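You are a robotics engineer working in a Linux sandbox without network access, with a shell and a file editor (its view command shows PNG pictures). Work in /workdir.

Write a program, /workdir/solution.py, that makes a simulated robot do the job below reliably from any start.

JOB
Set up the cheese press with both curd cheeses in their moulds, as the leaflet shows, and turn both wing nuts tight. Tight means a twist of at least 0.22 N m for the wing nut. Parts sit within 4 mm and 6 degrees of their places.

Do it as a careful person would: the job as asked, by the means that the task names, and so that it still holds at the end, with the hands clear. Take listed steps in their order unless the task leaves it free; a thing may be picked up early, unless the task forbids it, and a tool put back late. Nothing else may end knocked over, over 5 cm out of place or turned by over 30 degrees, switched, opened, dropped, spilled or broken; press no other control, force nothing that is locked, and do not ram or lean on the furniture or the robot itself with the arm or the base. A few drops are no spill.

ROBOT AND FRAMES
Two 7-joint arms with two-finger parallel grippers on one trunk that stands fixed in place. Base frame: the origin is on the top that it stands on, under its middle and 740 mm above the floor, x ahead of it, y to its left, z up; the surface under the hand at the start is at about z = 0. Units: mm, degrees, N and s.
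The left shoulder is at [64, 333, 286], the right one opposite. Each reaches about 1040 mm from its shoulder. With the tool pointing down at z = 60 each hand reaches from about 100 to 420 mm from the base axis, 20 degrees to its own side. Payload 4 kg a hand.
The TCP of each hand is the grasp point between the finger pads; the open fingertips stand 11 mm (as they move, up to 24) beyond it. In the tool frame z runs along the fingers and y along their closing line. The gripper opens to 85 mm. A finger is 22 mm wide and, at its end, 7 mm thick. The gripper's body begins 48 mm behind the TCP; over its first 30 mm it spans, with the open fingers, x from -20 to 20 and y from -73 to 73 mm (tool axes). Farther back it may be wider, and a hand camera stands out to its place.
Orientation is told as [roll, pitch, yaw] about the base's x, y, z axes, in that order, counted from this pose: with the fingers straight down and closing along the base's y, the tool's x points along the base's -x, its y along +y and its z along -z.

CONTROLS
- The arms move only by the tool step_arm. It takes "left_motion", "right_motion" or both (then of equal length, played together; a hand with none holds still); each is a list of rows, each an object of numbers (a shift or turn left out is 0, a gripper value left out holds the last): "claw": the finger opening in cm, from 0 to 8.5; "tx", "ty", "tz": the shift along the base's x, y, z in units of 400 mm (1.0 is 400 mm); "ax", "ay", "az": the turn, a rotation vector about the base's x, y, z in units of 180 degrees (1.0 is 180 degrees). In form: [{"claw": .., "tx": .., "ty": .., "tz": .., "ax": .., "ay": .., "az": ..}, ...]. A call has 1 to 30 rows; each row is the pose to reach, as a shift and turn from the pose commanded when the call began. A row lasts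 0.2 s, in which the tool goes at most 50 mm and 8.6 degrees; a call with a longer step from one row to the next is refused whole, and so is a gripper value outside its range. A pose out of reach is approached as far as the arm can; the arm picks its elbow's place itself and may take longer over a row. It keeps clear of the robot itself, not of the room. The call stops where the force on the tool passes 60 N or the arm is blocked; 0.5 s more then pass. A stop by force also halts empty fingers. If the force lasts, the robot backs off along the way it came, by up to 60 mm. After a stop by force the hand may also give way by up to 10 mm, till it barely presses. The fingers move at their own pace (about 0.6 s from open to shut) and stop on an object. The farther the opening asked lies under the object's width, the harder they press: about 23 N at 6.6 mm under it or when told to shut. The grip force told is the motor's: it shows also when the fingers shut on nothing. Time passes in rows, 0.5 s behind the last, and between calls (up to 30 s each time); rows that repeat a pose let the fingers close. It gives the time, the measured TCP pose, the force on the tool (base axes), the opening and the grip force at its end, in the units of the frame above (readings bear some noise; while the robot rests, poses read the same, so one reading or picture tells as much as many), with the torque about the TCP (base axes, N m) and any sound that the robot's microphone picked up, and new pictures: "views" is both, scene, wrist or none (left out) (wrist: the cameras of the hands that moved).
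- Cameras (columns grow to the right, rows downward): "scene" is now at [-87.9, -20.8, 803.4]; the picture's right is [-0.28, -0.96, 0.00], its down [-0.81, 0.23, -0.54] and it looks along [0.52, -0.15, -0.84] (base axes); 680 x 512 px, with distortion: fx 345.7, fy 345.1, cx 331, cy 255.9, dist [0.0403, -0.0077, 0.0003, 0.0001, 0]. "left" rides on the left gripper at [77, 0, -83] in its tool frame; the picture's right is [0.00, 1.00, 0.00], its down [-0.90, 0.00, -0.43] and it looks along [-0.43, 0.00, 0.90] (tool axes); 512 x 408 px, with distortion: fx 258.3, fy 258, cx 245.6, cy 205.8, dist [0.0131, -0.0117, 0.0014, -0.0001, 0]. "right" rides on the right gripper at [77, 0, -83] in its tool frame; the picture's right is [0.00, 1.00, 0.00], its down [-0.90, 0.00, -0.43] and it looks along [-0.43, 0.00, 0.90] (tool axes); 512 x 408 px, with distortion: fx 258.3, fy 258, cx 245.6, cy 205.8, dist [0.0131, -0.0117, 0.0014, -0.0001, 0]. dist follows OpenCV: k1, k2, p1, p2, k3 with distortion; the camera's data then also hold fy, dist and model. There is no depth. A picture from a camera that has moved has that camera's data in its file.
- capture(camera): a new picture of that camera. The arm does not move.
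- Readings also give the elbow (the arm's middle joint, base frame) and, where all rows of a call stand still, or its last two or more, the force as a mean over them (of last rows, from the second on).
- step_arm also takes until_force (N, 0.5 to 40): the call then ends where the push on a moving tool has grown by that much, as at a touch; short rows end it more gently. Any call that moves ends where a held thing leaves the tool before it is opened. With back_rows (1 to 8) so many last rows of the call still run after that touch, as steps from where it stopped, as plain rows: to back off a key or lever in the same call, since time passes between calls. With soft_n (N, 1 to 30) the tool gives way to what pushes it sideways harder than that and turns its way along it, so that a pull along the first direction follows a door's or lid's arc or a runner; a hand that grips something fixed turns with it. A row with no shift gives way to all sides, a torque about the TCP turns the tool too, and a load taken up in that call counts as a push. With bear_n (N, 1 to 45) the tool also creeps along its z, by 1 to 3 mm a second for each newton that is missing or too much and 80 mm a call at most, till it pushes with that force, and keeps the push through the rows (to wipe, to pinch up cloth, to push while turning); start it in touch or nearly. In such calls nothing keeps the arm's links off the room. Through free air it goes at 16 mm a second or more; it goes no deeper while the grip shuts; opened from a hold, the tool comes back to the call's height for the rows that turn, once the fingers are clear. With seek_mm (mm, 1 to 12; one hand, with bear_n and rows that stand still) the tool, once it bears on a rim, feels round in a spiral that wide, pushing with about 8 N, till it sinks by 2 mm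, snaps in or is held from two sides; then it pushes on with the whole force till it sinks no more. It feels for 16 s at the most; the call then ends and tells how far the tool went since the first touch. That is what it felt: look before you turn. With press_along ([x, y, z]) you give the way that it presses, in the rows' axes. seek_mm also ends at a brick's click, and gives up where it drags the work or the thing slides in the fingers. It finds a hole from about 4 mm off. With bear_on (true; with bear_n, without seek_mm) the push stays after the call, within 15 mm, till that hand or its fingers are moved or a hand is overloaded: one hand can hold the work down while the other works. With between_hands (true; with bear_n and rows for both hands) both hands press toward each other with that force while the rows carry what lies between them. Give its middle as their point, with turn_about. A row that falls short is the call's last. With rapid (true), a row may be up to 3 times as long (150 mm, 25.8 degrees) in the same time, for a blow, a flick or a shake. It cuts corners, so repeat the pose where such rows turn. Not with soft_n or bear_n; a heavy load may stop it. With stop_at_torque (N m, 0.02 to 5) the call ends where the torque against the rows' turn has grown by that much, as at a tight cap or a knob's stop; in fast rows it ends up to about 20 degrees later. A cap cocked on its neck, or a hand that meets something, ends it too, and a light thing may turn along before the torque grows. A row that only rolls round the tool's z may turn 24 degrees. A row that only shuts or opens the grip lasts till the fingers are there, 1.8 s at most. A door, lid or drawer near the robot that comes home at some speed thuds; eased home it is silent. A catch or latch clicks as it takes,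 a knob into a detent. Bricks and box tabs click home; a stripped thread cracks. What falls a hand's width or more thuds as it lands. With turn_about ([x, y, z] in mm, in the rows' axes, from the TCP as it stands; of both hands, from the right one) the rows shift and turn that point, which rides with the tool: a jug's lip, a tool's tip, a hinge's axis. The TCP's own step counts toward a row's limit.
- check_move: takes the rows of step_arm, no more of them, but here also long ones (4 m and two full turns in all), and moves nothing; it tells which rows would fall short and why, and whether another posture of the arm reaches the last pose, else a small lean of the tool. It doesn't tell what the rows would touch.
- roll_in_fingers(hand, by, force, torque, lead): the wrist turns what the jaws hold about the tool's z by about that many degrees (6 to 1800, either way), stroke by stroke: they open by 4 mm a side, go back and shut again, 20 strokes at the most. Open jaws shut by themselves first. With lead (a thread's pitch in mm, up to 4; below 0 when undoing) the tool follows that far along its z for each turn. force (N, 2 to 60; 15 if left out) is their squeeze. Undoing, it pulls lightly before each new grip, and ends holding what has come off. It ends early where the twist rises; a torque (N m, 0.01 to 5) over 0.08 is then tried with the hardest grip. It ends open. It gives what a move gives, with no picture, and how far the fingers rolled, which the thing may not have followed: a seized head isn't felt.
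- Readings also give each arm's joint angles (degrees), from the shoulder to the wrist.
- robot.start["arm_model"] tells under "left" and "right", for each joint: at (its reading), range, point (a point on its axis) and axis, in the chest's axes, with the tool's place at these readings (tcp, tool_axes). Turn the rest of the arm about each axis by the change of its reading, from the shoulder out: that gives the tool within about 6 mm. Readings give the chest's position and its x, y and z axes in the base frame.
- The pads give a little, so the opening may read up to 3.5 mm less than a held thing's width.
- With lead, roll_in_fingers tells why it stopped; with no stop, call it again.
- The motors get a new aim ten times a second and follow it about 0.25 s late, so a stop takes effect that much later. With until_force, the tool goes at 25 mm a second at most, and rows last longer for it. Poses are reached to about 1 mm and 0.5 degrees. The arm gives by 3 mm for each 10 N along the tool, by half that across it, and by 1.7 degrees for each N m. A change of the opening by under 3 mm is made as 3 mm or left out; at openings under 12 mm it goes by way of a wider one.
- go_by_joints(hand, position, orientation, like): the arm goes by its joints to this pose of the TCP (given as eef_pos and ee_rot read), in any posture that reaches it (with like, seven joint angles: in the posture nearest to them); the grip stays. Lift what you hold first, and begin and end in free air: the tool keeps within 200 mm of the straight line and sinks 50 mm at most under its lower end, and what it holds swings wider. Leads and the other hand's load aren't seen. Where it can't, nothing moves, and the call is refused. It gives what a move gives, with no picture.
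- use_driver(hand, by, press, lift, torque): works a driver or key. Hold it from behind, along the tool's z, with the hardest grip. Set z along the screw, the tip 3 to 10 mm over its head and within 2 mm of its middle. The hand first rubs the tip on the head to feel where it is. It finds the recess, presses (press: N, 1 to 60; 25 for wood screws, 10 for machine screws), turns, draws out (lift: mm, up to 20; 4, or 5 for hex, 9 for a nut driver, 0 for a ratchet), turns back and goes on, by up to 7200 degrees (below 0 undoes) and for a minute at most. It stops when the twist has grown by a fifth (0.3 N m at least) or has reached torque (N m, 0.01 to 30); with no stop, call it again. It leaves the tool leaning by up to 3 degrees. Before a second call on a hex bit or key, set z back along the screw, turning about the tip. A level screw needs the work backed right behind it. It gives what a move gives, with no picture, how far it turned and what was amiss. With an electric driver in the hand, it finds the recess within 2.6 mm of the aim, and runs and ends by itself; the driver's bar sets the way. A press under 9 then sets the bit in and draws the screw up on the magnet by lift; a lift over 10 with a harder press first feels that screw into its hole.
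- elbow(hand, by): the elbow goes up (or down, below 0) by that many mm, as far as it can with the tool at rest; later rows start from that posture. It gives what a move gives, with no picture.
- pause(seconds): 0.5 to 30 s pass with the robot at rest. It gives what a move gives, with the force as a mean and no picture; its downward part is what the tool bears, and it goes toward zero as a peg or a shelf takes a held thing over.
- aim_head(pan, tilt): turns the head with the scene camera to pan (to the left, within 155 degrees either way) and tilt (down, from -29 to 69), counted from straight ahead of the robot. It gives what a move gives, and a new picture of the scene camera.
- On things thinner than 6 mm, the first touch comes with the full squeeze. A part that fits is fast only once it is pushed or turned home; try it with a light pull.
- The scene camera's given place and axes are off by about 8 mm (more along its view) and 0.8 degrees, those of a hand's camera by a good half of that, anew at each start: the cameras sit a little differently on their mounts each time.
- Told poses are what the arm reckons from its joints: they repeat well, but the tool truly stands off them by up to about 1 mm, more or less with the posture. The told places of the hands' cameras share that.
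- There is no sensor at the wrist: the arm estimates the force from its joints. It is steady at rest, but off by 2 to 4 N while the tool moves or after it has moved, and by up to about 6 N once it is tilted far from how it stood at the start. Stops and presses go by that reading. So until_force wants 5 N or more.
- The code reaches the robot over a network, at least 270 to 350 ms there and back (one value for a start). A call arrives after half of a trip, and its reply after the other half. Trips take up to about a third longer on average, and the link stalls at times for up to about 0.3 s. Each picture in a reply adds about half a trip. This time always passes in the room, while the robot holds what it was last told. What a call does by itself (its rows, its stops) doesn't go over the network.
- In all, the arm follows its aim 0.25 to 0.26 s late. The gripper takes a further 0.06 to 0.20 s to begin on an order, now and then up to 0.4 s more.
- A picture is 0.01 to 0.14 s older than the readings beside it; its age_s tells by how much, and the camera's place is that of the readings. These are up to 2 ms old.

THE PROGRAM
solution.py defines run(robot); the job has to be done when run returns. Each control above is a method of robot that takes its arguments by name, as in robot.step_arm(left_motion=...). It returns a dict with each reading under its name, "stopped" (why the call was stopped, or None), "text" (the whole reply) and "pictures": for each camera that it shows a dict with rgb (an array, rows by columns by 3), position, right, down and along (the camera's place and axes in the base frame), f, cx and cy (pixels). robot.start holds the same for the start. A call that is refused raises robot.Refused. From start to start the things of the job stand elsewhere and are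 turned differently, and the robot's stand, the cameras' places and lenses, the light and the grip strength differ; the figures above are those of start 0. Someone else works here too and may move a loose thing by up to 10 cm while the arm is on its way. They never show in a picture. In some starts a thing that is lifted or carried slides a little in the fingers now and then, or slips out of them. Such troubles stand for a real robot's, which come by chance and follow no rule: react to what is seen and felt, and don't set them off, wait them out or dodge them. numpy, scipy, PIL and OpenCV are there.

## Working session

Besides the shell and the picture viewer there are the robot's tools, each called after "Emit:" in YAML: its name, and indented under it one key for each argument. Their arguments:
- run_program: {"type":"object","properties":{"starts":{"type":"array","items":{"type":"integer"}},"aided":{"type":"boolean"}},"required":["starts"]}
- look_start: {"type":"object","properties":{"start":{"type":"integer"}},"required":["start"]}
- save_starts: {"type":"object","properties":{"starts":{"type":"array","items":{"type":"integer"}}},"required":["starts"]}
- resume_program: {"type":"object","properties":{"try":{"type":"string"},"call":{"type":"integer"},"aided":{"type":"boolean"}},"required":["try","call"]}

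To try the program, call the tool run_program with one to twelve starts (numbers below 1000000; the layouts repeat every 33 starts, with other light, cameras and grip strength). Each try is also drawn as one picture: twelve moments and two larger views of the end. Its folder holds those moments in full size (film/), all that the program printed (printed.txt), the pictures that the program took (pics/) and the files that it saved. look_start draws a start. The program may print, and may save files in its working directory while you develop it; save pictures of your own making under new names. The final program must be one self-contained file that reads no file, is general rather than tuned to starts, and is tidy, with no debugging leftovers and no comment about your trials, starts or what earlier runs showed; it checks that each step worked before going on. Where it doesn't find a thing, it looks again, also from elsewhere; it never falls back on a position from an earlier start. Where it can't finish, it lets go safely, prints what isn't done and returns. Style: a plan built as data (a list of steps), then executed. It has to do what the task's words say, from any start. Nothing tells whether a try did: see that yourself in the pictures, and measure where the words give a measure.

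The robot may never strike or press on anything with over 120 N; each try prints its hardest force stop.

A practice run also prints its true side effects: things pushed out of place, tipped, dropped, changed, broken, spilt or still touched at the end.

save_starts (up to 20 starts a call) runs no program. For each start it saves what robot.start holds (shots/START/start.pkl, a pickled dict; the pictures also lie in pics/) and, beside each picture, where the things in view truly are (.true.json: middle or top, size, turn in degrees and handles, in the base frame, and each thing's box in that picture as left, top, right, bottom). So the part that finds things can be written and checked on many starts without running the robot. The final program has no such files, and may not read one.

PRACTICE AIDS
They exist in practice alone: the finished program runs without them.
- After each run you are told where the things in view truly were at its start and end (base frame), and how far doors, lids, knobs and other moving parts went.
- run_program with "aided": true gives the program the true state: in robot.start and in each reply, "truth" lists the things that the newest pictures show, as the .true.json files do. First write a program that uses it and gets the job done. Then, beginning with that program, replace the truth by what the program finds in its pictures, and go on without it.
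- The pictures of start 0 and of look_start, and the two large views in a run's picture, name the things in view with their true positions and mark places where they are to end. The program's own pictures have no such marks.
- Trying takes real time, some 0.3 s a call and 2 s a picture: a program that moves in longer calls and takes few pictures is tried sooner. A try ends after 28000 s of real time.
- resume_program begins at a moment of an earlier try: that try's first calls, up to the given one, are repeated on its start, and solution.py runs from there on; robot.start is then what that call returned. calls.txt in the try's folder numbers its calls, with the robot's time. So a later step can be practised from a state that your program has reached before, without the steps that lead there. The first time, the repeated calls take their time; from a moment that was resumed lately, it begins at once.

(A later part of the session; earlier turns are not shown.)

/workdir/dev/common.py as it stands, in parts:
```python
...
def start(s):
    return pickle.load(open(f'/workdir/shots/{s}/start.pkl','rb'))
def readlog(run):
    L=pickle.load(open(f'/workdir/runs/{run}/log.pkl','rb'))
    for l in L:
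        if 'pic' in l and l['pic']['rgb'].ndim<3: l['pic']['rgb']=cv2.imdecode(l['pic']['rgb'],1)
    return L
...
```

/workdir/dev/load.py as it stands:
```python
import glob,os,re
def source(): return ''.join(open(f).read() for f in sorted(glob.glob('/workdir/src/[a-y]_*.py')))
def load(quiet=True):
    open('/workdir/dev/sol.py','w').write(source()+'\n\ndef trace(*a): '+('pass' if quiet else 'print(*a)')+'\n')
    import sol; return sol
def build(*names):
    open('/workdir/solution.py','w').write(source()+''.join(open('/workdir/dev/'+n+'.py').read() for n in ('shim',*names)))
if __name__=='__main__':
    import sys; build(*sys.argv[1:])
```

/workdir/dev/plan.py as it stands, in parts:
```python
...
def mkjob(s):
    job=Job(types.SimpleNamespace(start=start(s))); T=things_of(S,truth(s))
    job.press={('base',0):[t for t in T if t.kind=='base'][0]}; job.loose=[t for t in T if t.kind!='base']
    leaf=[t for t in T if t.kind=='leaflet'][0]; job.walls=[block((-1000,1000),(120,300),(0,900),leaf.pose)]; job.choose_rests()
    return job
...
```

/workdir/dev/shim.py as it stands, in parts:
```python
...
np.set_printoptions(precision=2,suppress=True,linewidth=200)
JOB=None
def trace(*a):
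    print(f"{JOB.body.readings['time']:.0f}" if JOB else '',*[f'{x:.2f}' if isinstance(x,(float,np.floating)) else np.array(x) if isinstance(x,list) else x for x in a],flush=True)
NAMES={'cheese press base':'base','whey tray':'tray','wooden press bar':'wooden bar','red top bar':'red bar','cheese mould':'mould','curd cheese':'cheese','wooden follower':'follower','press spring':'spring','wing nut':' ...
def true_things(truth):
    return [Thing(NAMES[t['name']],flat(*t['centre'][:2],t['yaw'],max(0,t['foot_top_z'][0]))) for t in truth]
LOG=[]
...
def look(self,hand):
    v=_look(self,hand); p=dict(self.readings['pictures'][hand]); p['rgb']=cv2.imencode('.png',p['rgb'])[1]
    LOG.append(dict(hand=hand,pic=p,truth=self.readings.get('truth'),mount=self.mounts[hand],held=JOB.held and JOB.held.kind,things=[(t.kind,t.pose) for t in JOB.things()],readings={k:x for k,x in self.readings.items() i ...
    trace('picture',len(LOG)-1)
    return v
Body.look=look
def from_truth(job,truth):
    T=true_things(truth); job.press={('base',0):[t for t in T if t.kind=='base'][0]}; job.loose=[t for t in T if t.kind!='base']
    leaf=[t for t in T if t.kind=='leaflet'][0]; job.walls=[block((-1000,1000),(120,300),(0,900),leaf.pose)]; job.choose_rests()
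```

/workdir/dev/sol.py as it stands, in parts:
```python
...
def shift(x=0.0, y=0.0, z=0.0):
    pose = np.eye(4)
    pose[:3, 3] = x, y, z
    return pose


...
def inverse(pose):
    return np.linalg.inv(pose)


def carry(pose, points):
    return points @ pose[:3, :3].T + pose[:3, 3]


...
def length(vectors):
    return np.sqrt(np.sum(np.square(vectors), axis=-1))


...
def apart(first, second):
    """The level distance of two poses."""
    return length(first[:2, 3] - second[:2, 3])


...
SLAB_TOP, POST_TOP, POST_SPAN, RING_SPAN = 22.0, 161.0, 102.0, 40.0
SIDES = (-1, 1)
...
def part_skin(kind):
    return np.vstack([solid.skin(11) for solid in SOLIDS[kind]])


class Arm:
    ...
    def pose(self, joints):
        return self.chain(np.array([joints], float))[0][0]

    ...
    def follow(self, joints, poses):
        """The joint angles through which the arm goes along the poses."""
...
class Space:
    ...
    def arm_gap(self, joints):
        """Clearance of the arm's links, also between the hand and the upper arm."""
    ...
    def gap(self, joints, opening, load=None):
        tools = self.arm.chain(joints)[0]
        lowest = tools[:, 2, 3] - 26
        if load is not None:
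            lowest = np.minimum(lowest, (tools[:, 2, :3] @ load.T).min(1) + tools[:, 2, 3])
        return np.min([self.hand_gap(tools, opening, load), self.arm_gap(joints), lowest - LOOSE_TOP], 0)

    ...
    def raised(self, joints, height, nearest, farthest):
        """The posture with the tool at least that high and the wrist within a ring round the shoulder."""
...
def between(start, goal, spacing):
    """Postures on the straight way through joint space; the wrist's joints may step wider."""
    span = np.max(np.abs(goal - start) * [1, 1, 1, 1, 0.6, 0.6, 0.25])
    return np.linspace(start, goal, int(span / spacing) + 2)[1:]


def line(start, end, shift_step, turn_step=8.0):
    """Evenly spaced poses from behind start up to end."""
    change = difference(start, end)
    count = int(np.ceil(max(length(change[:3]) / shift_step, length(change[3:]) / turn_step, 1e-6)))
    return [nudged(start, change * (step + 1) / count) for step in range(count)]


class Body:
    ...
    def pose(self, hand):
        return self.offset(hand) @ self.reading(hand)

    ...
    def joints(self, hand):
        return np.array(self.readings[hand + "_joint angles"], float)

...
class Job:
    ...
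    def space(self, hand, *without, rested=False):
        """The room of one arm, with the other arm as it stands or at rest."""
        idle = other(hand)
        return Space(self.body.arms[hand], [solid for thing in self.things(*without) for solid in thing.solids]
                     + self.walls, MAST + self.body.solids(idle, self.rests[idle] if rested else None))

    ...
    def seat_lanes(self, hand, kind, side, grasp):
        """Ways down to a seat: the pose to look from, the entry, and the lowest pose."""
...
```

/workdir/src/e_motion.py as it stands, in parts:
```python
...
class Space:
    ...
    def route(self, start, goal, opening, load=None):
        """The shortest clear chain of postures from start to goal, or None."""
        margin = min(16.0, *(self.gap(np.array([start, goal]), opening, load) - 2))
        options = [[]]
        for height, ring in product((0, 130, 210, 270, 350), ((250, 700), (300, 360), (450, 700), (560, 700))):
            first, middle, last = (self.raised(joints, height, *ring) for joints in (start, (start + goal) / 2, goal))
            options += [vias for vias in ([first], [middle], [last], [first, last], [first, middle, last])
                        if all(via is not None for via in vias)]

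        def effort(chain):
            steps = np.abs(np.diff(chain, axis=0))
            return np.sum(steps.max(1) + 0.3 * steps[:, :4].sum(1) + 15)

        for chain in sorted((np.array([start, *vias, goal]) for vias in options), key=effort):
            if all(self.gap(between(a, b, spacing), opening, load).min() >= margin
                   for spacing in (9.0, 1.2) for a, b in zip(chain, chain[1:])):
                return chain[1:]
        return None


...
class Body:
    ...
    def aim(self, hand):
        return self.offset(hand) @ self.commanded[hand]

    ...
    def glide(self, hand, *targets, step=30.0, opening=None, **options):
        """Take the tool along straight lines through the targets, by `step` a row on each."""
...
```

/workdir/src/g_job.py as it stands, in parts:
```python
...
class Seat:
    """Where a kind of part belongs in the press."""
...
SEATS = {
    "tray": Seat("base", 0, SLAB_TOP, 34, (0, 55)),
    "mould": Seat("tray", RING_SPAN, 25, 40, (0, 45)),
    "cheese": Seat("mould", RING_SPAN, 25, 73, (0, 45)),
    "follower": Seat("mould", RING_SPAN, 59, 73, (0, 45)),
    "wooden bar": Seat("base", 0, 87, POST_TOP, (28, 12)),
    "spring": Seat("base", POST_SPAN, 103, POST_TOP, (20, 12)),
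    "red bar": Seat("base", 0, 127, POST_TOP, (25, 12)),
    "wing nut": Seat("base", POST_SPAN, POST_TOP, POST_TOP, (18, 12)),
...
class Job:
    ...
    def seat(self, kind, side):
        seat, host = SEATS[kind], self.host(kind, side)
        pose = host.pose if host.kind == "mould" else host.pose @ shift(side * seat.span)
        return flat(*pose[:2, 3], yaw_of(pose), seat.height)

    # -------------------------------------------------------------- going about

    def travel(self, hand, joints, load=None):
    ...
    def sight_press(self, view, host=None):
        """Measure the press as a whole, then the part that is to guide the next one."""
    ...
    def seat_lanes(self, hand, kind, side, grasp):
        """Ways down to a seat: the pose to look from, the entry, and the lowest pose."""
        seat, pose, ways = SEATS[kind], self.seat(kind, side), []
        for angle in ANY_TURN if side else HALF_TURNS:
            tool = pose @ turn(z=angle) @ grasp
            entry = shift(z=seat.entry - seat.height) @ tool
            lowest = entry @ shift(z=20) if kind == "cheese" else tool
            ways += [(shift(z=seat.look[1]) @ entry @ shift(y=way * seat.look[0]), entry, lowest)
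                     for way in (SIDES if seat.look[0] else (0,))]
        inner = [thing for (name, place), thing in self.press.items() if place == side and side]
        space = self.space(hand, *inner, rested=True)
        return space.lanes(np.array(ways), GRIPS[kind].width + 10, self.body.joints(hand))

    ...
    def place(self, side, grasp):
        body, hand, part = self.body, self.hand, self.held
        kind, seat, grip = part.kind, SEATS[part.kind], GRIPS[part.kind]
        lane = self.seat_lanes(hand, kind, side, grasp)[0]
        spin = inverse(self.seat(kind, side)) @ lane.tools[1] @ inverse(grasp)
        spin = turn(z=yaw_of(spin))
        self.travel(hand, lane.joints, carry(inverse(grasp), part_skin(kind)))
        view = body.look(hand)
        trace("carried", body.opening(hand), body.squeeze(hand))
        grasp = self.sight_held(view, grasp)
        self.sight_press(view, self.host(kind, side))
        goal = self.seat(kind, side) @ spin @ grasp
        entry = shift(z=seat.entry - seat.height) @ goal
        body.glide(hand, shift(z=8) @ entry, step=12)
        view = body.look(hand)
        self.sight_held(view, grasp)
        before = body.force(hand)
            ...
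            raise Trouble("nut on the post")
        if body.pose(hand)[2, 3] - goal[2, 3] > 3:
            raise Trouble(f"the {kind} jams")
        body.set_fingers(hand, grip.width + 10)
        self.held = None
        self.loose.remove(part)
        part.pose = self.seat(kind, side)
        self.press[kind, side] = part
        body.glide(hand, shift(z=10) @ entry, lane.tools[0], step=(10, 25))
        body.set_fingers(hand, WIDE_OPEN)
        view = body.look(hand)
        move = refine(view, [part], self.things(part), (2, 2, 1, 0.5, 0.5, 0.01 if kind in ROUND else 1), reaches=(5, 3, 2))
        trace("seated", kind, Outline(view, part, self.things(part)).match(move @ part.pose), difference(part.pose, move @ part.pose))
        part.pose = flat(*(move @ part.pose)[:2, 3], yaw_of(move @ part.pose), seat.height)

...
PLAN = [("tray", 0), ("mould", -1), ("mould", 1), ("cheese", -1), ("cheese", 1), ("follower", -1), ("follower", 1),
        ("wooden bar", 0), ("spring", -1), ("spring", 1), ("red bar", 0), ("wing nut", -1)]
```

Emit:
run_program:
  starts: [12,21,27]
  aided: true

```text
start 12: the program ran to its end; ended at 102 s after 43 calls; force stops 0; side effects: gal mould1 is still touched; picture: runs/008_start12/film.png
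truly, at the start (base frame, mm): cheese press base middle [342.0, -89.0, 80.0], turned -172.0 degrees; whey tray middle [430.0, 165.0, 9.0], turned -92.0 degrees; wooden press bar middle [484.0, -401.0, 8.0], turned -92.0 degrees; red top bar middle [555.0, -403.0, 6.0], turned 89.0 degrees; cheese mould middle [580.0, -76.0, 24.0], turned -139.0 degrees; curd cheese middle [705.0, -388.0, 17.0], turned 66.0 degrees; wooden follower middle [693.0, 281.0, 14.0], turned -133.0 degrees; press spring middle [271.0, -311.0, 12.0], turned -30.0 degrees; cheese mould middle [535.0, 180.0, 24.0], turned 104.0 degrees; curd cheese middle [491.0, -627.0, 17.0], turned 149.0 degrees; wooden follower middle [670.0, 179.0, 14.0], turned 15.0 degrees; press spring middle [236.0, -427.0, 12.0], turned 176.0 degrees; wing nut middle [339.0, 390.0, 9.0], turned 118.0 degrees; wing nut middle [347.0, 190.0, 9.0], turned -84.0 degrees; curd board middle [400.0, -365.0, 5.0], turned -90.0 degrees; cheese press leaflet middle [750.0, -87.0, 133.0], turned -92.0 degrees
truly, at the end (base frame, mm): cheese press base middle [342.0, -89.0, 80.0], turned -172.0 degrees; whey tray middle [343.0, -89.0, 33.0], turned -172.0 degrees; wooden press bar middle [484.0, -401.0, 8.0], turned -92.0 degrees; red top bar middle [555.0, -403.0, 6.0], turned 89.0 degrees; cheese mould middle [580.0, -76.0, 24.0], turned -139.0 degrees; curd cheese middle [705.0, -388.0, 17.0], turned 66.0 degrees; wooden follower middle [693.0, 281.0, 14.0], turned -133.0 degrees; press spring middle [271.0, -311.0, 12.0], turned -30.0 degrees; cheese mould middle [382.0, -84.0, 52.0], turned 112.0 degrees; curd cheese middle [491.0, -627.0, 17.0], turned 149.0 degrees; wooden follower middle [670.0, 179.0, 14.0],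 turned 15.0 degrees; press spring middle [236.0, -427.0, 12.0], turned 176.0 degrees; wing nut middle [339.0, 390.0, 9.0], turned 118.0 degrees; wing nut middle [347.0, 190.0, 9.0], turned -84.0 degrees; curd board middle [400.0, -365.0, 5.0], turned -90.0 degrees; cheese press leaflet middle [750.0, -87.0, 133.0], turned -92.0 degrees
.34  0.11  0.    0.   -0.65]
46 look left [-0.26  0.   -0.22 -0.   -0.01  0.14] [ 0.18  0.02 -0.3 ]
46 picture 5
46 sight tray 0.72 [-0.13 -0.1  -0.06  0.   -0.    0.03]
48 down None [ 0.13 -0.23  0.16 -0.   -0.    0.02]
50 closed 2.60 35.20 [ 1.  -1.   0.2]
50 look left [-0.06 -0.17  0.13  0.02  0.02  0.11] [ 0.03  0.25 -0.18]
50 picture 6
50 held tray 0.73 [ 0.2   0.6  -0.14  0.03 -0.12  0.24]
53 lifted 2.60 35.40 [ 0.2  0.1 -3.1]
62 look left [-0.12  0.39 -0.01  0.11  0.22  0.13] [ 0.17 -0.03  0.07]
62 picture 7
62 carried 2.60 34.90
62 held tray 0.74 [ 0.25  0.29  0.01 -0.6  -0.45 -0.17]
62 press 0.82 [342.6  -88.58   0.04] -172.42
64 look left [ 0.25  0.32 -0.48  0.01  0.07  0.23] [ 0.47  0.16 -0.04]
64 picture 8
64 held tray 0.70 [-0.01  0.04 -0.13 -0.19  0.02  0.03]
69 inserted tray stopped in row 17 (l [-0.31  0.18  2.67  0.01 -0.27  0.14] [-1.3  0.4  2.2]
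74 look left [-0.16 -0.05 -0.33 -0.17  0.11  0.11] [ 0.45  0.13 -0.03]
74 picture 9
74 seated tray 0.77 [ 0.56 -0.11  1.67  0.09  0.01 -0.09]
74 PUT mould -1 left 1.14 0.00
79 look left [ 0.19  0.4  -0.22 -0.03 -0.03 -0.08] [0.11 0.26 0.1 ]
79 picture 10
79 sight mould 0.79 [ 0.06  0.75 -0.11 -0.    0.    0.  ]
82 look left [-0.03  0.02 -0.3  -0.01 -0.06 -0.11] [-0.02  0.56 -0.36]
82 picture 11
82 sight mould 0.69 [-0.11  0.32 -0.19  0.    0.    0.  ]
84 down None [-0.69  0.18 -0.14  0.   -0.   -0.2 ]
86 closed 59.10 18.80 [0.  0.5 1.4]
86 look left [-0.38 -0.24  0.25  0.   -0.07 -0.13] [ 0.21  0.17 -0.23]
86 picture 12
86 held mould 0.65 [-0.26  0.53  0.39  0.01 -0.2  -0.  ]
89 lifted 59.10 18.90 [-0.3  0.8 -2.1]
95 look left [-0.11 -0.27 -0.05  0.24  0.09  0.15] [0.51 0.07 0.21]
95 picture 13
95 carried 59.10 18.90
95 held mould 0.61 [ 0.14  0.1  -0.07 -0.03  0.21 -0.  ]
95 press 0.77 [342.58 -88.36  -0.01] -172.25
95 host tray [-0.3   0.16  0.05  0.    0.   -0.09]
97 look left [-0.23  0.13 -0.69  0.08  0.24  0.09] [0.18 0.68 0.2 ]
97 picture 14
97 held mould 0.66 [ 0.12  0.1  -0.17 -0.02 -0.02 -0.  ]
102 inserted mould stopped in row 18 (l [-0.03 -0.25  3.05  0.06  0.09  0.02] [1.4 1.  0.4]
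Traceback (most recent call last):
  File "solution.py", line 1195, in run
    for kind,side in PLAN: job.put(kind,side)
                           ~~~~~~~^^^^^^^^^^^
  File "solution.py", line 1165, in put
    self.place(side, self.pick(part, plan))
    ~~~~~~~~~~^^^^^^^^^^^^^^^^^^^^^^^^^^^^^
  File "solution.py", line 1145, in place
    raise Trouble(f"the {kind} jams")
<run_path>.Trouble: the mould jams

start 21: the program ran to its end; ended at 52 s after 17 calls; force stops 0; side effects: gal whey tray is still touched; picture: runs/008_start21/film.png
truly, at the start (base frame, mm): cheese press base middle [375.0, -136.0, 80.0], turned 175.0 degrees; whey tray middle [298.0, 205.0, 9.0], turned 0.0 degrees; wooden press bar middle [295.0, -366.0, 8.0], turned -106.0 degrees; red top bar middle [545.0, -393.0, 6.0], turned -101.0 degrees; cheese mould middle [469.0, 156.0, 24.0], turned -78.0 degrees; curd cheese middle [415.0, -432.0, 27.0], turned -49.0 degrees; wooden follower middle [560.0, 297.0, 14.0], turned 137.0 degrees; press spring middle [445.0, -497.0, 12.0], turned 135.0 degrees; cheese mould middle [558.0, 20.0, 24.0], turned 152.0 degrees; curd cheese middle [649.0, -434.0, 17.0], turned -167.0 degrees; wooden follower middle [405.0, 19.0, 14.0], turned 147.0 degrees; press spring middle [401.0, -526.0, 12.0], turned 73.0 degrees; wing nut middle [468.0, 264.0, 9.0], turned -84.0 degrees; wing nut middle [543.0, 181.0, 9.0], turned 139.0 degrees; curd board middle [400.0, -365.0, 5.0], turned -90.0 degrees; cheese press leaflet middle [749.0, -74.0, 133.0], turned -90.0 degrees
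truly, at the end (base frame, mm): cheese press base middle [375.0, -136.0, 80.0], turned 175.0 degrees; whey tray middle [298.0, 206.0, 89.0], turned 0.0 degrees; red top bar middle [545.0, -393.0, 6.0], turned -101.0 degrees; cheese mould middle [469.0, 156.0, 24.0], turned -78.0 degrees; curd cheese middle [415.0, -432.0, 27.0], turned -49.0 degrees; wooden follower middle [560.0, 297.0, 14.0], turned 137.0 degrees; press spring middle [445.0, -497.0, 12.0], turned 135.0 degrees; cheese mould middle [558.0, 20.0, 24.0], turned 152.0 degrees; curd cheese middle [649.0, -434.0, 17.0], turned -167.0 degrees; wooden follower middle [405.0, 19.0, 14.0], turned 147.0 degrees; press spring middle [401.0, -526.0, 12.0], turned 73.0 degrees; wing nut middle [468.0, 264.0, 9.0], turned -84.0 degrees; wing nut middle [543.0, 181.0, 9.0], turned 139.0 degrees
0 PUT tray 0 right 3.38 0.00
10 look right [ 0.13 -0.53  0.4   0.05 -0.08  0.02] [-0.31  0.16 -0.22]
10 picture 0
15 look right [ 0.19 -0.01  0.    0.08  0.03  0.08] [-0.96  0.3  -0.81]
15 picture 1
21 look right [0.18 0.09 0.12 0.1  0.08 0.14] [-0.82  0.36 -0.19]
21 picture 2
28 look right [-0.17  0.68  0.27  0.17  0.03 -0.09] [-0.52  0.64 -0.17]
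28 picture 3
28 calibrated right [ 0.94  4.59 -6.18  0.24 -0.03  0.01] [0.82 0.83 0.82 0.79]
41 look right [ 0.13  0.15  0.32 -0.08 -0.15  0.04] [-0.49  0.43 -0.  ]
41 picture 4
41 sight tray 0.77 [ 0.59  1.67  0.28 -0.    0.   -0.17]
44 look right [-0.44 -0.19  0.04 -0.09 -0.16  0.2 ] [-0.87  0.51 -0.09]
44 picture 5
44 sight tray 0.75 [-0.3  -0.1  -0.05  0.   -0.   -0.01]
47 down None [ 0.02  0.03 -0.34 -0.2  -0.1   0.28]
48 closed 2.80 17.60 [-0.4  0.2 -0.3]
48 look right [ 0.21 -0.22  0.31 -0.04 -0.16 -0.21] [-0.67  0.23 -0.08]
48 picture 6
48 held tray 0.74 [ 0.26  0.42 -0.4  -0.54 -0.24 -0.36]
51 lifted 2.80 17.40 [ 0.4  0.7 -3.3]
Traceback (most recent call last):
  File "solution.py", line 1195, in run
    for kind,side in PLAN: job.put(kind,side)
                           ~~~~~~~^^^^^^^^^^^
  File "solution.py", line 1165, in put
    self.place(side, self.pick(part, plan))
    ~~~~~~~~~~^^^^^^^^^^^^^^^^^^^^^^^^^^^^^
  File "solution.py", line 1123, in place
    self.travel(hand, lane.joints, carry(inverse(grasp), part_skin(kind)))
    ~~~~~~~~~~~^^^^^^^^^^^^^^^^^^^^^^^^^^^^^^^^^^^^^^^^^^^^^^^^^^^^^^^^^^^
  File "solution.py", line 945, in travel
    raise Trouble(f"the {hand} arm has no clear way")
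<run_path>.Trouble: the right arm has no clear way

start 27: the program ran to its end; ended at 78 s after 33 calls; force stops 0; side effects: none; picture: runs/008_start27/film.png
truly, at the start (base frame, mm): cheese press base middle [271.0, -63.0, 80.0], turned -11.0 degrees; whey tray middle [370.0, 191.0, 9.0], turned -99.0 degrees; wooden press bar middle [433.0, -348.0, 8.0], turned -91.0 degrees; red top bar middle [527.0, -283.0, 6.0], turned -96.0 degrees; cheese mould middle [503.0, 94.0, 24.0], turned -50.0 degrees; curd cheese middle [334.0, -280.0, 27.0], turned 10.0 degrees; wooden follower middle [622.0, 230.0, 14.0], turned 27.0 degrees; press spring middle [464.0, -525.0, 12.0], turned 145.0 degrees; cheese mould middle [188.0, 115.0, 24.0], turned -30.0 degrees; curd cheese middle [227.0, -373.0, 24.0], turned -36.0 degrees; wooden follower middle [223.0, 232.0, 14.0], turned 105.0 degrees; press spring middle [578.0, -460.0, 12.0], turned 176.0 degrees; wing nut middle [475.0, -18.0, 9.0], turned 46.0 degrees; wing nut middle [473.0, 407.0, 9.0], turned 11.0 degrees; curd board middle [301.0, -346.0, 5.0], turned -119.0 degrees; cheese press leaflet middle [686.0, -82.0, 133.0], turned -93.0 degrees
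truly, at the end (base frame, mm): cheese press base middle [271.0, -63.0, 80.0], turned -11.0 degrees; whey tray middle [271.0, -64.0, 33.0], turned 169.0 degrees; wooden press bar middle [433.0, -348.0, 8.0], turned -91.0 degrees; red top bar middle [527.0, -283.0, 6.0], turned -96.0 degrees; cheese mould middle [470.0, 181.0, 24.0], turned -50.0 degrees; curd cheese middle [334.0, -280.0, 27.0], turned 10.0 degrees; wooden follower middle [622.0, 230.0, 14.0], turned 27.0 degrees; press spring middle [464.0, -525.0, 12.0], turned 145.0 degrees; cheese mould middle [188.0, 115.0, 24.0], turned -30.0 degrees; curd cheese middle [227.0, -373.0, 24.0], turned -36.0 degrees; wooden follower middle [223.0, 232.0, 14.0], turned 105.0 degrees; press spring middle [578.0, -460.0, 12.0], turned 176.0 degrees; wing nut middle [475.0, -18.0, 9.0], turned 46.0 degrees; wing nut middle [473.0, 407.0, 9.0], turned 11.0 degrees; cheese press leaflet middle [686.0, -82.0, 133.0], turned -93.0 degrees
0 PUT tray 0 left 3.20 0.00
8 look left [-0.31 -0.32  0.2   0.26  0.07  0.08] [ 0.15  0.21 -0.45]
8 picture 0
14 look left [-0.06  0.1   0.27  0.    0.16 -0.19] [ 0.19  0.56 -0.31]
14 picture 1
20 look left [ 0.04 -0.19 -0.36  0.02  0.06 -0.25] [ 0.1   0.43 -0.02]
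20 picture 2
27 look left [ 0.16 -0.06  0.37 -0.11  0.21 -0.18] [-0.42  0.08 -0.43]
27 picture 3
27 calibrated left [ 1.31 -0.39  6.95  0.2  -0.34 -0.14] [0.79 0.76 0.73 0.78]
39 look left [0.2  0.35 0.59 0.06 0.07 0.27] [ 0.09  0.29 -0.23]
39 picture 4
39 sight tray 0.74 [ 0.47  0.6  -0.19 -0.    0.    0.37]
41 look left [-0.13  0.29 -0.02  0.05  0.16 -0.3 ] [-0.17 -0.06  0.24]
41 picture 5
41 sight tray 0.74 [-0.16 -0.17  0.   -0.    0.    0.04]
44 down None [-0.05  0.28 -0.27  0.02  0.1   0.19]
46 closed 2.90 16.40 [0.2 0.6 0.4]
46 look left [0.05 0.28 0.15 0.05 0.06 0.16] [0.11 0.24 0.06]
46 picture 6
46 held tray 0.74 [-0.25  0.3   0.37 -0.14  0.13 -0.18]
49 lifted 2.90 15.70 [ 0.7  0.5 -3.1]
57 look left [-0.01  0.33 -0.56 -0.06  0.02  0.1 ] [-0.03  0.17 -0.05]
57 picture 7
57 carried 2.90 15.60
57 held tray 0.69 [ 0.35 -0.53  0.36  0.91  0.11 -0.01]
57 press 0.79 [271.13 -63.44  -0.13] -11.43
59 look left [-0.11  0.28 -0.29 -0.1   0.25  0.25] [0.37 0.3  0.13]
59 picture 8
59 held tray 0.68 [ 0.01 -0.16 -0.34  0.47 -0.04 -0.05]
64 inserted tray stopped in row 18 (l [ 0.38 -0.35  2.08 -0.14  0.17  0.23] [ 0.8 -1.5  0.6]
69 look left [ 0.23  0.2  -0.38 -0.12  0.    0.09] [ 0.1   0.27 -0.2 ]
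69 picture 9
69 seated tray 0.74 [ 0.42 -0.3   1.64 -0.17 -0.05  0.15]
69 PUT mould -1 left 1.21 0.00
76 look left [ 0.23 -0.29 -0.52  0.16  0.16 -0.05] [-0.3  -0.03  0.56]
76 picture 10
76 sight mould 0.77 [ 0.08  0.21  0.07  0.   -0.    0.  ]
78 look left [ 0.36  0.13  0.03  0.15  0.16 -0.05] [-0.01  0.15  0.14]
78 picture 11
78 sight mould 0.02 [-2.87  0.98 -0.    0.   -0.    0.  ]
Traceback (most recent call last):
  File "solution.py", line 1195, in run
    for kind,side in PLAN: job.put(kind,side)
                           ~~~~~~~^^^^^^^^^^^
  File "solution.py", line 1165, in put
    self.place(side, self.pick(part, plan))
                     ~~~~~~~~~^^^^^^^^^^^^
  File "solution.py", line 1100, in pick
    raise Trouble(f"the {part.kind} is not where it was")
<run_path>.Trouble: the mould is not where it was
```

```bash
cd /workdir
cd dev; cat > t1.py <<'E'
from plan import *
job=mkjob(21); L=readlog('008_start21'); job.body.readings.update(L[-1]['readings'])
h='right'; B=job.body; part=[t for t in job.loose if t.kind=='tray'][0]
grasp=inverse(part.pose)@B.pose(h); job.held=part
q=B.arms[h].follow(B.joints(h),line(B.pose(h),shift(z=80)@B.pose(h),20))[-1]
lanes=job.seat_lanes(h,'tray',0,grasp); print(q.round(),[(l.cost,l.joints.round()) for l in lanes])
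sp=job.space(h); load=carry(inverse(grasp),part_skin('tray')); g=lanes[0].joints
print(sp.gap(np.array([q,g]),3,load))
for H in (0,130,210,270,350):
  for ring_ in ((250,700),(300,360),(450,700),(560,700)):
    v=[sp.raised(j,H,*ring_) for j in (q,(q+g)/2,g)]
    if any(x is None for x in v): print(H,ring_,[x is None for x in v]); continue
    ch=[q,*v,g]; print(H,ring_,[round(sp.gap(between(a,b,3),3,load).min()) for a,b in zip(ch,ch[1:])],[round(sp.arm_gap(between(a,b,3)).min()) for a,b in zip(ch,ch[1:])])
E
python3 t1.py
```

```text
[ 68.  53.   1.  60.  -1.  68. 113.] [(np.float64(2.123597124459597), array([ 36.,  26.,   0., 111.,   0.,  42., 138.])), (np.float64(2.4297278173037453), array([ 18.,  29., -25., 111.,  18.,  44., 121.])), (np.float64(2.690064928964241), array([ 25.,  21.,   0., 121.,  -0.,  38., -31.])), (np.float64(2.7873150197110235), array([  3.,  37., -50., 110.,  37.,  50., 103.])), (np.float64(2.9801870361598666), array([ 45.,  22.,  25., 122., -15.,  39., -15.])), (np.float64(3.0292733072002074), array([  6.,  24., -25., 120.,  15.,  39., -47.])), (np.float64(3.2277073414558948), array([ 55.,  28.,  25., 112., -16.,  44., 154.])), (np.float64(3.2619616771568642), array([ 63.,  27.,  50., 122., -30.,  44.,   2.])), (np.float64(3.383664570448975), array([-11.,  31., -50., 120.,  33.,  45., -65.]))]
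[34.99999642 15.99999334]
0 (250, 700) [35, 36, 10, 16] [40, 40, 40, 40]
0 (300, 360) [25, 0, 0, -1] [40, 40, 40, 40]
0 (450, 700) [35, 36, -1, -2] [40, 40, 40, 40]
0 (560, 700) [35, 37, 40, -4] [40, 40, 40, 40]
130 (250, 700) [40, 40, 10, 16] [40, 40, 40, 40]
130 (300, 360) [25, 0, 0, -1] [40, 40, 40, 40]
130 (450, 700) [40, 40, -1, -2] [40, 40, 40, 40]
130 (560, 700) [40, 40, 40, -4] [40, 40, 40, 40]
210 (250, 700) [40, 40, 23, 14] [40, 40, 40, 40]
210 (300, 360) [40, 18, 18, 1] [40, 40, 40, 40]
210 (450, 700) [40, 40, 18, -3] [40, 40, 40, 40]
210 (560, 700) [40, 40, 40, -2] [40, 40, 40, 40]
270 (250, 700) [40, 40, 40, 11] [40, 40, 40, 40]
270 (300, 360) [40, 40, 40, 8] [40, 40, 40, 40]
270 (450, 700) [40, 40, 40, -2] [40, 40, 40, 40]
270 (560, 700) [40, 40, 40, -3] [40, 40, 40, 40]
350 (250, 700) [40, 40, 40, 4] [40, 40, 40, 40]
350 (300, 360) [40, 40, 40, 13] [40, 40, 40, 40]
350 (450, 700) [40, 40, 40, -1] [40, 40, 40, 40]
350 (560, 700) [40, 40, 40, -2] [40, 40, 40, 40]
```

```bash
cd /workdir; python3 - <<'E'
p='/workdir/src/e_motion.py'; s=open(p).read()
s=s.replace("margin = min(16.0, *(self.gap(np.array([start, goal]), opening, load) - 2))","ends = self.gap(np.array([start, goal]), opening, load).min()\n        margin = min(16.0, 0.7 * ends, ends - 2)")
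open(p,'w').write(s)
p='/workdir/src/g_job.py'; s=open(p).read()
s=s.replace('Seat("base", 0, SLAB_TOP, 34','Seat("base", 0, 24, 34').replace('RING_SPAN, 25, 40','RING_SPAN, 28, 42').replace('RING_SPAN, 25, 73','RING_SPAN, 28, 76').replace('RING_SPAN, 59, 73','RING_SPAN, 62, 76').replace('0, 87, POST','0, 90, POST').replace('103, POST','106, POST').replace('127, POST','130, POST')
s=s.replace('''            ways += [(shift(z=seat.look[1]) @ entry @ shift(y=way * seat.look[0]), entry, lowest)
                     for way in (SIDES if seat.look[0] else (0,))]
''','''            for way in SIDES if seat.look[0] else (0,):
                look = shift(z=seat.look[1]) @ entry @ shift(y=way * seat.look[0])
                ways.append((shift(z=POST_TOP + 12 - seat.entry - seat.look[1]) @ look, look, entry, lowest))
''')
s=s.replace("lane.tools[1] @ inverse(grasp)","lane.tools[2] @ inverse(grasp)")
s=s.replace('''        view = body.look(hand)
        trace("carried"''','''        if seat.entry < POST_TOP:
            self.sight_press(body.look(hand))
            body.glide(hand, shift(z=seat.entry - seat.height + seat.look[1]) @ self.seat(kind, side) @ spin @ grasp, step=12)
        view = body.look(hand)
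        trace("carried"''')
s=s.replace("body.glide(hand, shift(z=10) @ entry, lane.tools[0], step=(10, 25))","body.glide(hand, shift(z=10) @ entry, lane.tools[1], step=(10, 25))")
s=s.replace('''seat.height)

    def put''','''seat.height)
        body.glide(hand, lane.tools[0], step=25)

    def put''')
open(p,'w').write(s)
p='/workdir/dev/shim.py'; s=open(p).read()
s=s.replace("for x in a],flush=True)","for x in a],flush=True,file=TRACE)").replace("JOB=None","JOB=None; TRACE=open('trace.txt','w')")
s=s.replace("    trace('picture',len(LOG)-1)\n","""    trace('picture',len(LOG)-1)
    for t in self.readings.get('truth') or []:
        if NAMES[t['name']]==LOG[-1]['held'] and length(t['centre']-v.tool[:3,3])<70: trace('  truly held',carry(inverse(v.tool),np.array(t['centre'])),t['tilt'],t['yaw'])
""")
open(p,'w').write(s)
E
cat > dev/r1.py <<'E'
def run(robot):
    global JOB
    JOB=job=Job(robot); from_truth(job,robot.start['truth'])
    try:
        for kind,side in PLAN:
            for attempt in range(3):
                try: job.put(kind,side); break
                except Trouble as e:
                    trace('TROUBLE',e); print(kind,e)
                    if 'not where' not in str(e): raise
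                    job.body.glide(job.hand,shift(z=100)@job.body.aim(job.hand)); job.body.look(job.hand)
                    for n in true_things(job.body.readings['truth']):
                        if n.kind==kind and n.pose[2,3]<15:
                            m=min((t for t in job.loose if t.kind==kind),key=lambda t:apart(t.pose,n.pose)); m.pose=n.pose
    except Exception: print(traceback.format_exc()[-300:])
    pickle.dump(LOG,open('log.pkl','wb'))
    pickle.dump(dict(mounts=job.body.mounts,press={k:t.pose for k,t in job.press.items()},loose=[(t.kind,t.pose) for t in job.loose],hand=job.hand,commanded=job.body.commanded,offsets=job.body.offsets),open('state.pkl','wb'))
E
cd dev; python3 plan.py 12 21 27; python3 load.py r1
```

```text
12 [-85, -85] tra:l0/3.5 mou:l0/1.2 mou:l0/1.4 che:r0/2.0 che:r0/1.8 fol:l0/1.4 fol:l0/1.1 woo:r0/4.3 spr:l0/2.9 spr:l15/3.9 red:r0/1.8 win:r0/2.1 win:l0/3.5 6s
21 [-85, -85] tra:r0/2.9 mou:r0/1.5 mou:l0/1.7 che:r0/1.8 che:r0/1.9 fol:r0/1.3 fol:l0/1.3 woo:l15/2.9 spr:r0/3.0 spr:r0/3.1 red:r0/1.2 win:l0/2.4 win:l0/2.0 6s
27 [-85, -85] tra:l0/2.8 mou:l0/1.2 mou:r0/2.3 che:l0/1.8 che:l15/3.0 fol:l0/0.9 fol:r0/2.0 woo:r0/2.3 spr:r0/3.0 spr:r0/2.7 red:r0/1.5 win:r0/2.5 win:l0/2.5 6s
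```

Emit:
run_program:
  starts: [12,21,27]
  aided: true

```text
start 12: the program ran to its end; ended at 400 s after 189 calls; force stops 0; side effects: gal press bar is still touched; picture: runs/009_start12/film.png
truly, at the start (base frame, mm): cheese press base middle [342.0, -89.0, 80.0], turned -172.0 degrees; whey tray middle [430.0, 165.0, 9.0], turned -92.0 degrees; wooden press bar middle [484.0, -401.0, 8.0], turned -92.0 degrees; red top bar middle [555.0, -403.0, 6.0], turned 89.0 degrees; cheese mould middle [580.0, -76.0, 24.0], turned -139.0 degrees; curd cheese middle [705.0, -388.0, 17.0], turned 66.0 degrees; wooden follower middle [693.0, 281.0, 14.0], turned -133.0 degrees; press spring middle [271.0, -311.0, 12.0], turned -30.0 degrees; cheese mould middle [535.0, 180.0, 24.0], turned 104.0 degrees; curd cheese middle [491.0, -627.0, 17.0], turned 149.0 degrees; wooden follower middle [670.0, 179.0, 14.0], turned 15.0 degrees; press spring middle [236.0, -427.0, 12.0], turned 176.0 degrees; wing nut middle [339.0, 390.0, 9.0], turned 118.0 degrees; wing nut middle [347.0, 190.0, 9.0], turned -84.0 degrees; curd board middle [400.0, -365.0, 5.0], turned -90.0 degrees; cheese press leaflet middle [750.0, -87.0, 133.0], turned -92.0 degrees
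truly, at the end (base frame, mm): cheese press base middle [342.0, -89.0, 80.0], turned -172.0 degrees; whey tray middle [343.0, -89.0, 33.0], turned -172.0 degrees; wooden press bar middle [343.0, -88.0, 160.0], turned 7.0 degrees; red top bar middle [555.0, -403.0, 6.0], turned 89.0 degrees; cheese mould middle [305.0, -94.0, 52.0], turned -178.0 degrees; wooden follower middle [384.0, -84.0, 80.0], turned -157.0 degrees; press spring middle [271.0, -311.0, 12.0], turned -30.0 degrees; cheese mould middle [383.0, -83.0, 52.0], turned 112.0 degrees; curd cheese middle [382.0, -82.0, 49.0], turned -69.0 degrees; wooden follower middle [306.0, -93.0, 80.0], turned -38.0 degrees; press spring middle [236.0, -427.0, 12.0], turned 176.0 degrees; wing nut middle [339.0, 390.0, 9.0], turned 118.0 degrees; wing nut middle [347.0, 190.0, 9.0], turned -84.0 degrees; curd board middle [400.0, -365.0, 5.0], turned -90.0 degrees; cheese press leaflet middle [750.0, -87.0, 133.0], turned -92.0 degrees
cheese the cheese is not where it was
wooden bar the wooden bar jams
b.put(kind,side); break
         ~~~~~~~^^^^^^^^^^^
  File "solution.py", line 1171, in put
    self.place(side, self.pick(part, plan))
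    ~~~~~~~~~~^^^^^^^^^^^^^^^^^^^^^^^^^^^^^
  File "solution.py", line 1150, in place
    raise Trouble(f"the {kind} jams")
<run_path>.Trouble: the wooden bar jams

start 21: the program ran to its end; ended at 519 s after 250 calls; force stops 0; side effects: gal nut1 is still touched; picture: runs/009_start21/film.png
truly, at the start (base frame, mm): cheese press base middle [375.0, -136.0, 80.0], turned 175.0 degrees; whey tray middle [298.0, 205.0, 9.0], turned 0.0 degrees; wooden press bar middle [295.0, -366.0, 8.0], turned -106.0 degrees; red top bar middle [545.0, -393.0, 6.0], turned -101.0 degrees; cheese mould middle [469.0, 156.0, 24.0], turned -78.0 degrees; curd cheese middle [415.0, -432.0, 27.0], turned -49.0 degrees; wooden follower middle [560.0, 297.0, 14.0], turned 137.0 degrees; press spring middle [445.0, -497.0, 12.0], turned 135.0 degrees; cheese mould middle [558.0, 20.0, 24.0], turned 152.0 degrees; curd cheese middle [649.0, -434.0, 17.0], turned -167.0 degrees; wooden follower middle [405.0, 19.0, 14.0], turned 147.0 degrees; press spring middle [401.0, -526.0, 12.0], turned 73.0 degrees; wing nut middle [468.0, 264.0, 9.0], turned -84.0 degrees; wing nut middle [543.0, 181.0, 9.0], turned 139.0 degrees; curd board middle [400.0, -365.0, 5.0], turned -90.0 degrees; cheese press leaflet middle [749.0, -74.0, 133.0], turned -90.0 degrees
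truly, at the end (base frame, mm): cheese press base middle [376.0, -134.0, 80.0], turned 175.0 degrees; whey tray middle [376.0, -134.0, 33.0], turned -4.0 degrees; wooden press bar middle [376.0, -135.0, 99.0], turned -5.0 degrees; red top bar middle [376.0, -134.0, 137.0], turned -5.0 degrees; cheese mould middle [337.0, -131.0, 52.0], turned -125.0 degrees; wooden follower middle [336.0, -132.0, 80.0], turned 55.0 degrees; cheese mould middle [418.0, -137.0, 52.0], turned 146.0 degrees; curd cheese middle [649.0, -434.0, 17.0], turned -167.0 degrees; wooden follower middle [418.0, -136.0, 46.0], turned 156.0 degrees; press spring middle [476.0, -143.0, 111.0], turned 120.0 degrees; wing nut middle [468.0, 264.0, 9.0], turned -84.0 degrees; wing nut middle [478.0, -143.0, 163.0], turned 72.0 degrees; cheese press leaflet middle [749.0, -74.0, 133.0], turned -90.0 degrees; curd board middle [400.0, -365.0, 5.0], turned -90.0 degrees
wing nut nut on the post
y: job.put(kind,side); break
         ~~~~~~~^^^^^^^^^^^
  File "solution.py", line 1171, in put
    self.place(side, self.pick(part, plan))
    ~~~~~~~~~~^^^^^^^^^^^^^^^^^^^^^^^^^^^^^
  File "solution.py", line 1148, in place
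    raise Trouble("nut on the post")
<run_path>.Trouble: nut on the post

start 27: the program ran to its end; ended at 173 s after 75 calls; force stops 0; side effects: none; picture: runs/009_start27/film.png
truly, at the start (base frame, mm): cheese press base middle [271.0, -63.0, 80.0], turned -11.0 degrees; whey tray middle [370.0, 191.0, 9.0], turned -99.0 degrees; wooden press bar middle [433.0, -348.0, 8.0], turned -91.0 degrees; red top bar middle [527.0, -283.0, 6.0], turned -96.0 degrees; cheese mould middle [503.0, 94.0, 24.0], turned -50.0 degrees; curd cheese middle [334.0, -280.0, 27.0], turned 10.0 degrees; wooden follower middle [622.0, 230.0, 14.0], turned 27.0 degrees; press spring middle [464.0, -525.0, 12.0], turned 145.0 degrees; cheese mould middle [188.0, 115.0, 24.0], turned -30.0 degrees; curd cheese middle [227.0, -373.0, 24.0], turned -36.0 degrees; wooden follower middle [223.0, 232.0, 14.0], turned 105.0 degrees; press spring middle [578.0, -460.0, 12.0], turned 176.0 degrees; wing nut middle [475.0, -18.0, 9.0], turned 46.0 degrees; wing nut middle [473.0, 407.0, 9.0], turned 11.0 degrees; curd board middle [301.0, -346.0, 5.0], turned -119.0 degrees; cheese press leaflet middle [686.0, -82.0, 133.0], turned -93.0 degrees
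truly, at the end (base frame, mm): cheese press base middle [271.0, -63.0, 80.0], turned -11.0 degrees; whey tray middle [271.0, -63.0, 33.0], turned 168.0 degrees; wooden press bar middle [433.0, -348.0, 8.0], turned -91.0 degrees; red top bar middle [527.0, -283.0, 6.0], turned -96.0 degrees; cheese mould middle [233.0, -56.0, 52.0], turned -72.0 degrees; curd cheese middle [334.0, -280.0, 27.0], turned 10.0 degrees; wooden follower middle [622.0, 230.0, 14.0], turned 27.0 degrees; cheese mould middle [241.0, 96.0, 24.0], turned -60.0 degrees; curd cheese middle [227.0, -373.0, 24.0], turned -36.0 degrees; wooden follower middle [223.0, 232.0, 14.0], turned 105.0 degrees; press spring middle [578.0, -460.0, 12.0], turned 176.0 degrees; wing nut middle [475.0, -18.0, 9.0], turned 46.0 degrees; wing nut middle [473.0, 407.0, 9.0], turned 11.0 degrees; curd board middle [301.0, -346.0, 5.0], turned -119.0 degrees
tray the tray is not where it was
mould the right arm was stopped: stopped (right hand): the held thing left the tool; the commanded pose is now the measured one
^^^^^^^^^^^^^^^^^^^^^^^^^^^^^^^^^^^^^^^^^^^^^^^^^^^^^^^
  File "solution.py", line 950, in travel
    raise Trouble(f"the {hand} arm was stopped: {stopped}")
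<run_path>.Trouble: the right arm was stopped: stopped (right hand): the held thing left the tool; the commanded pose is now the measured one
```

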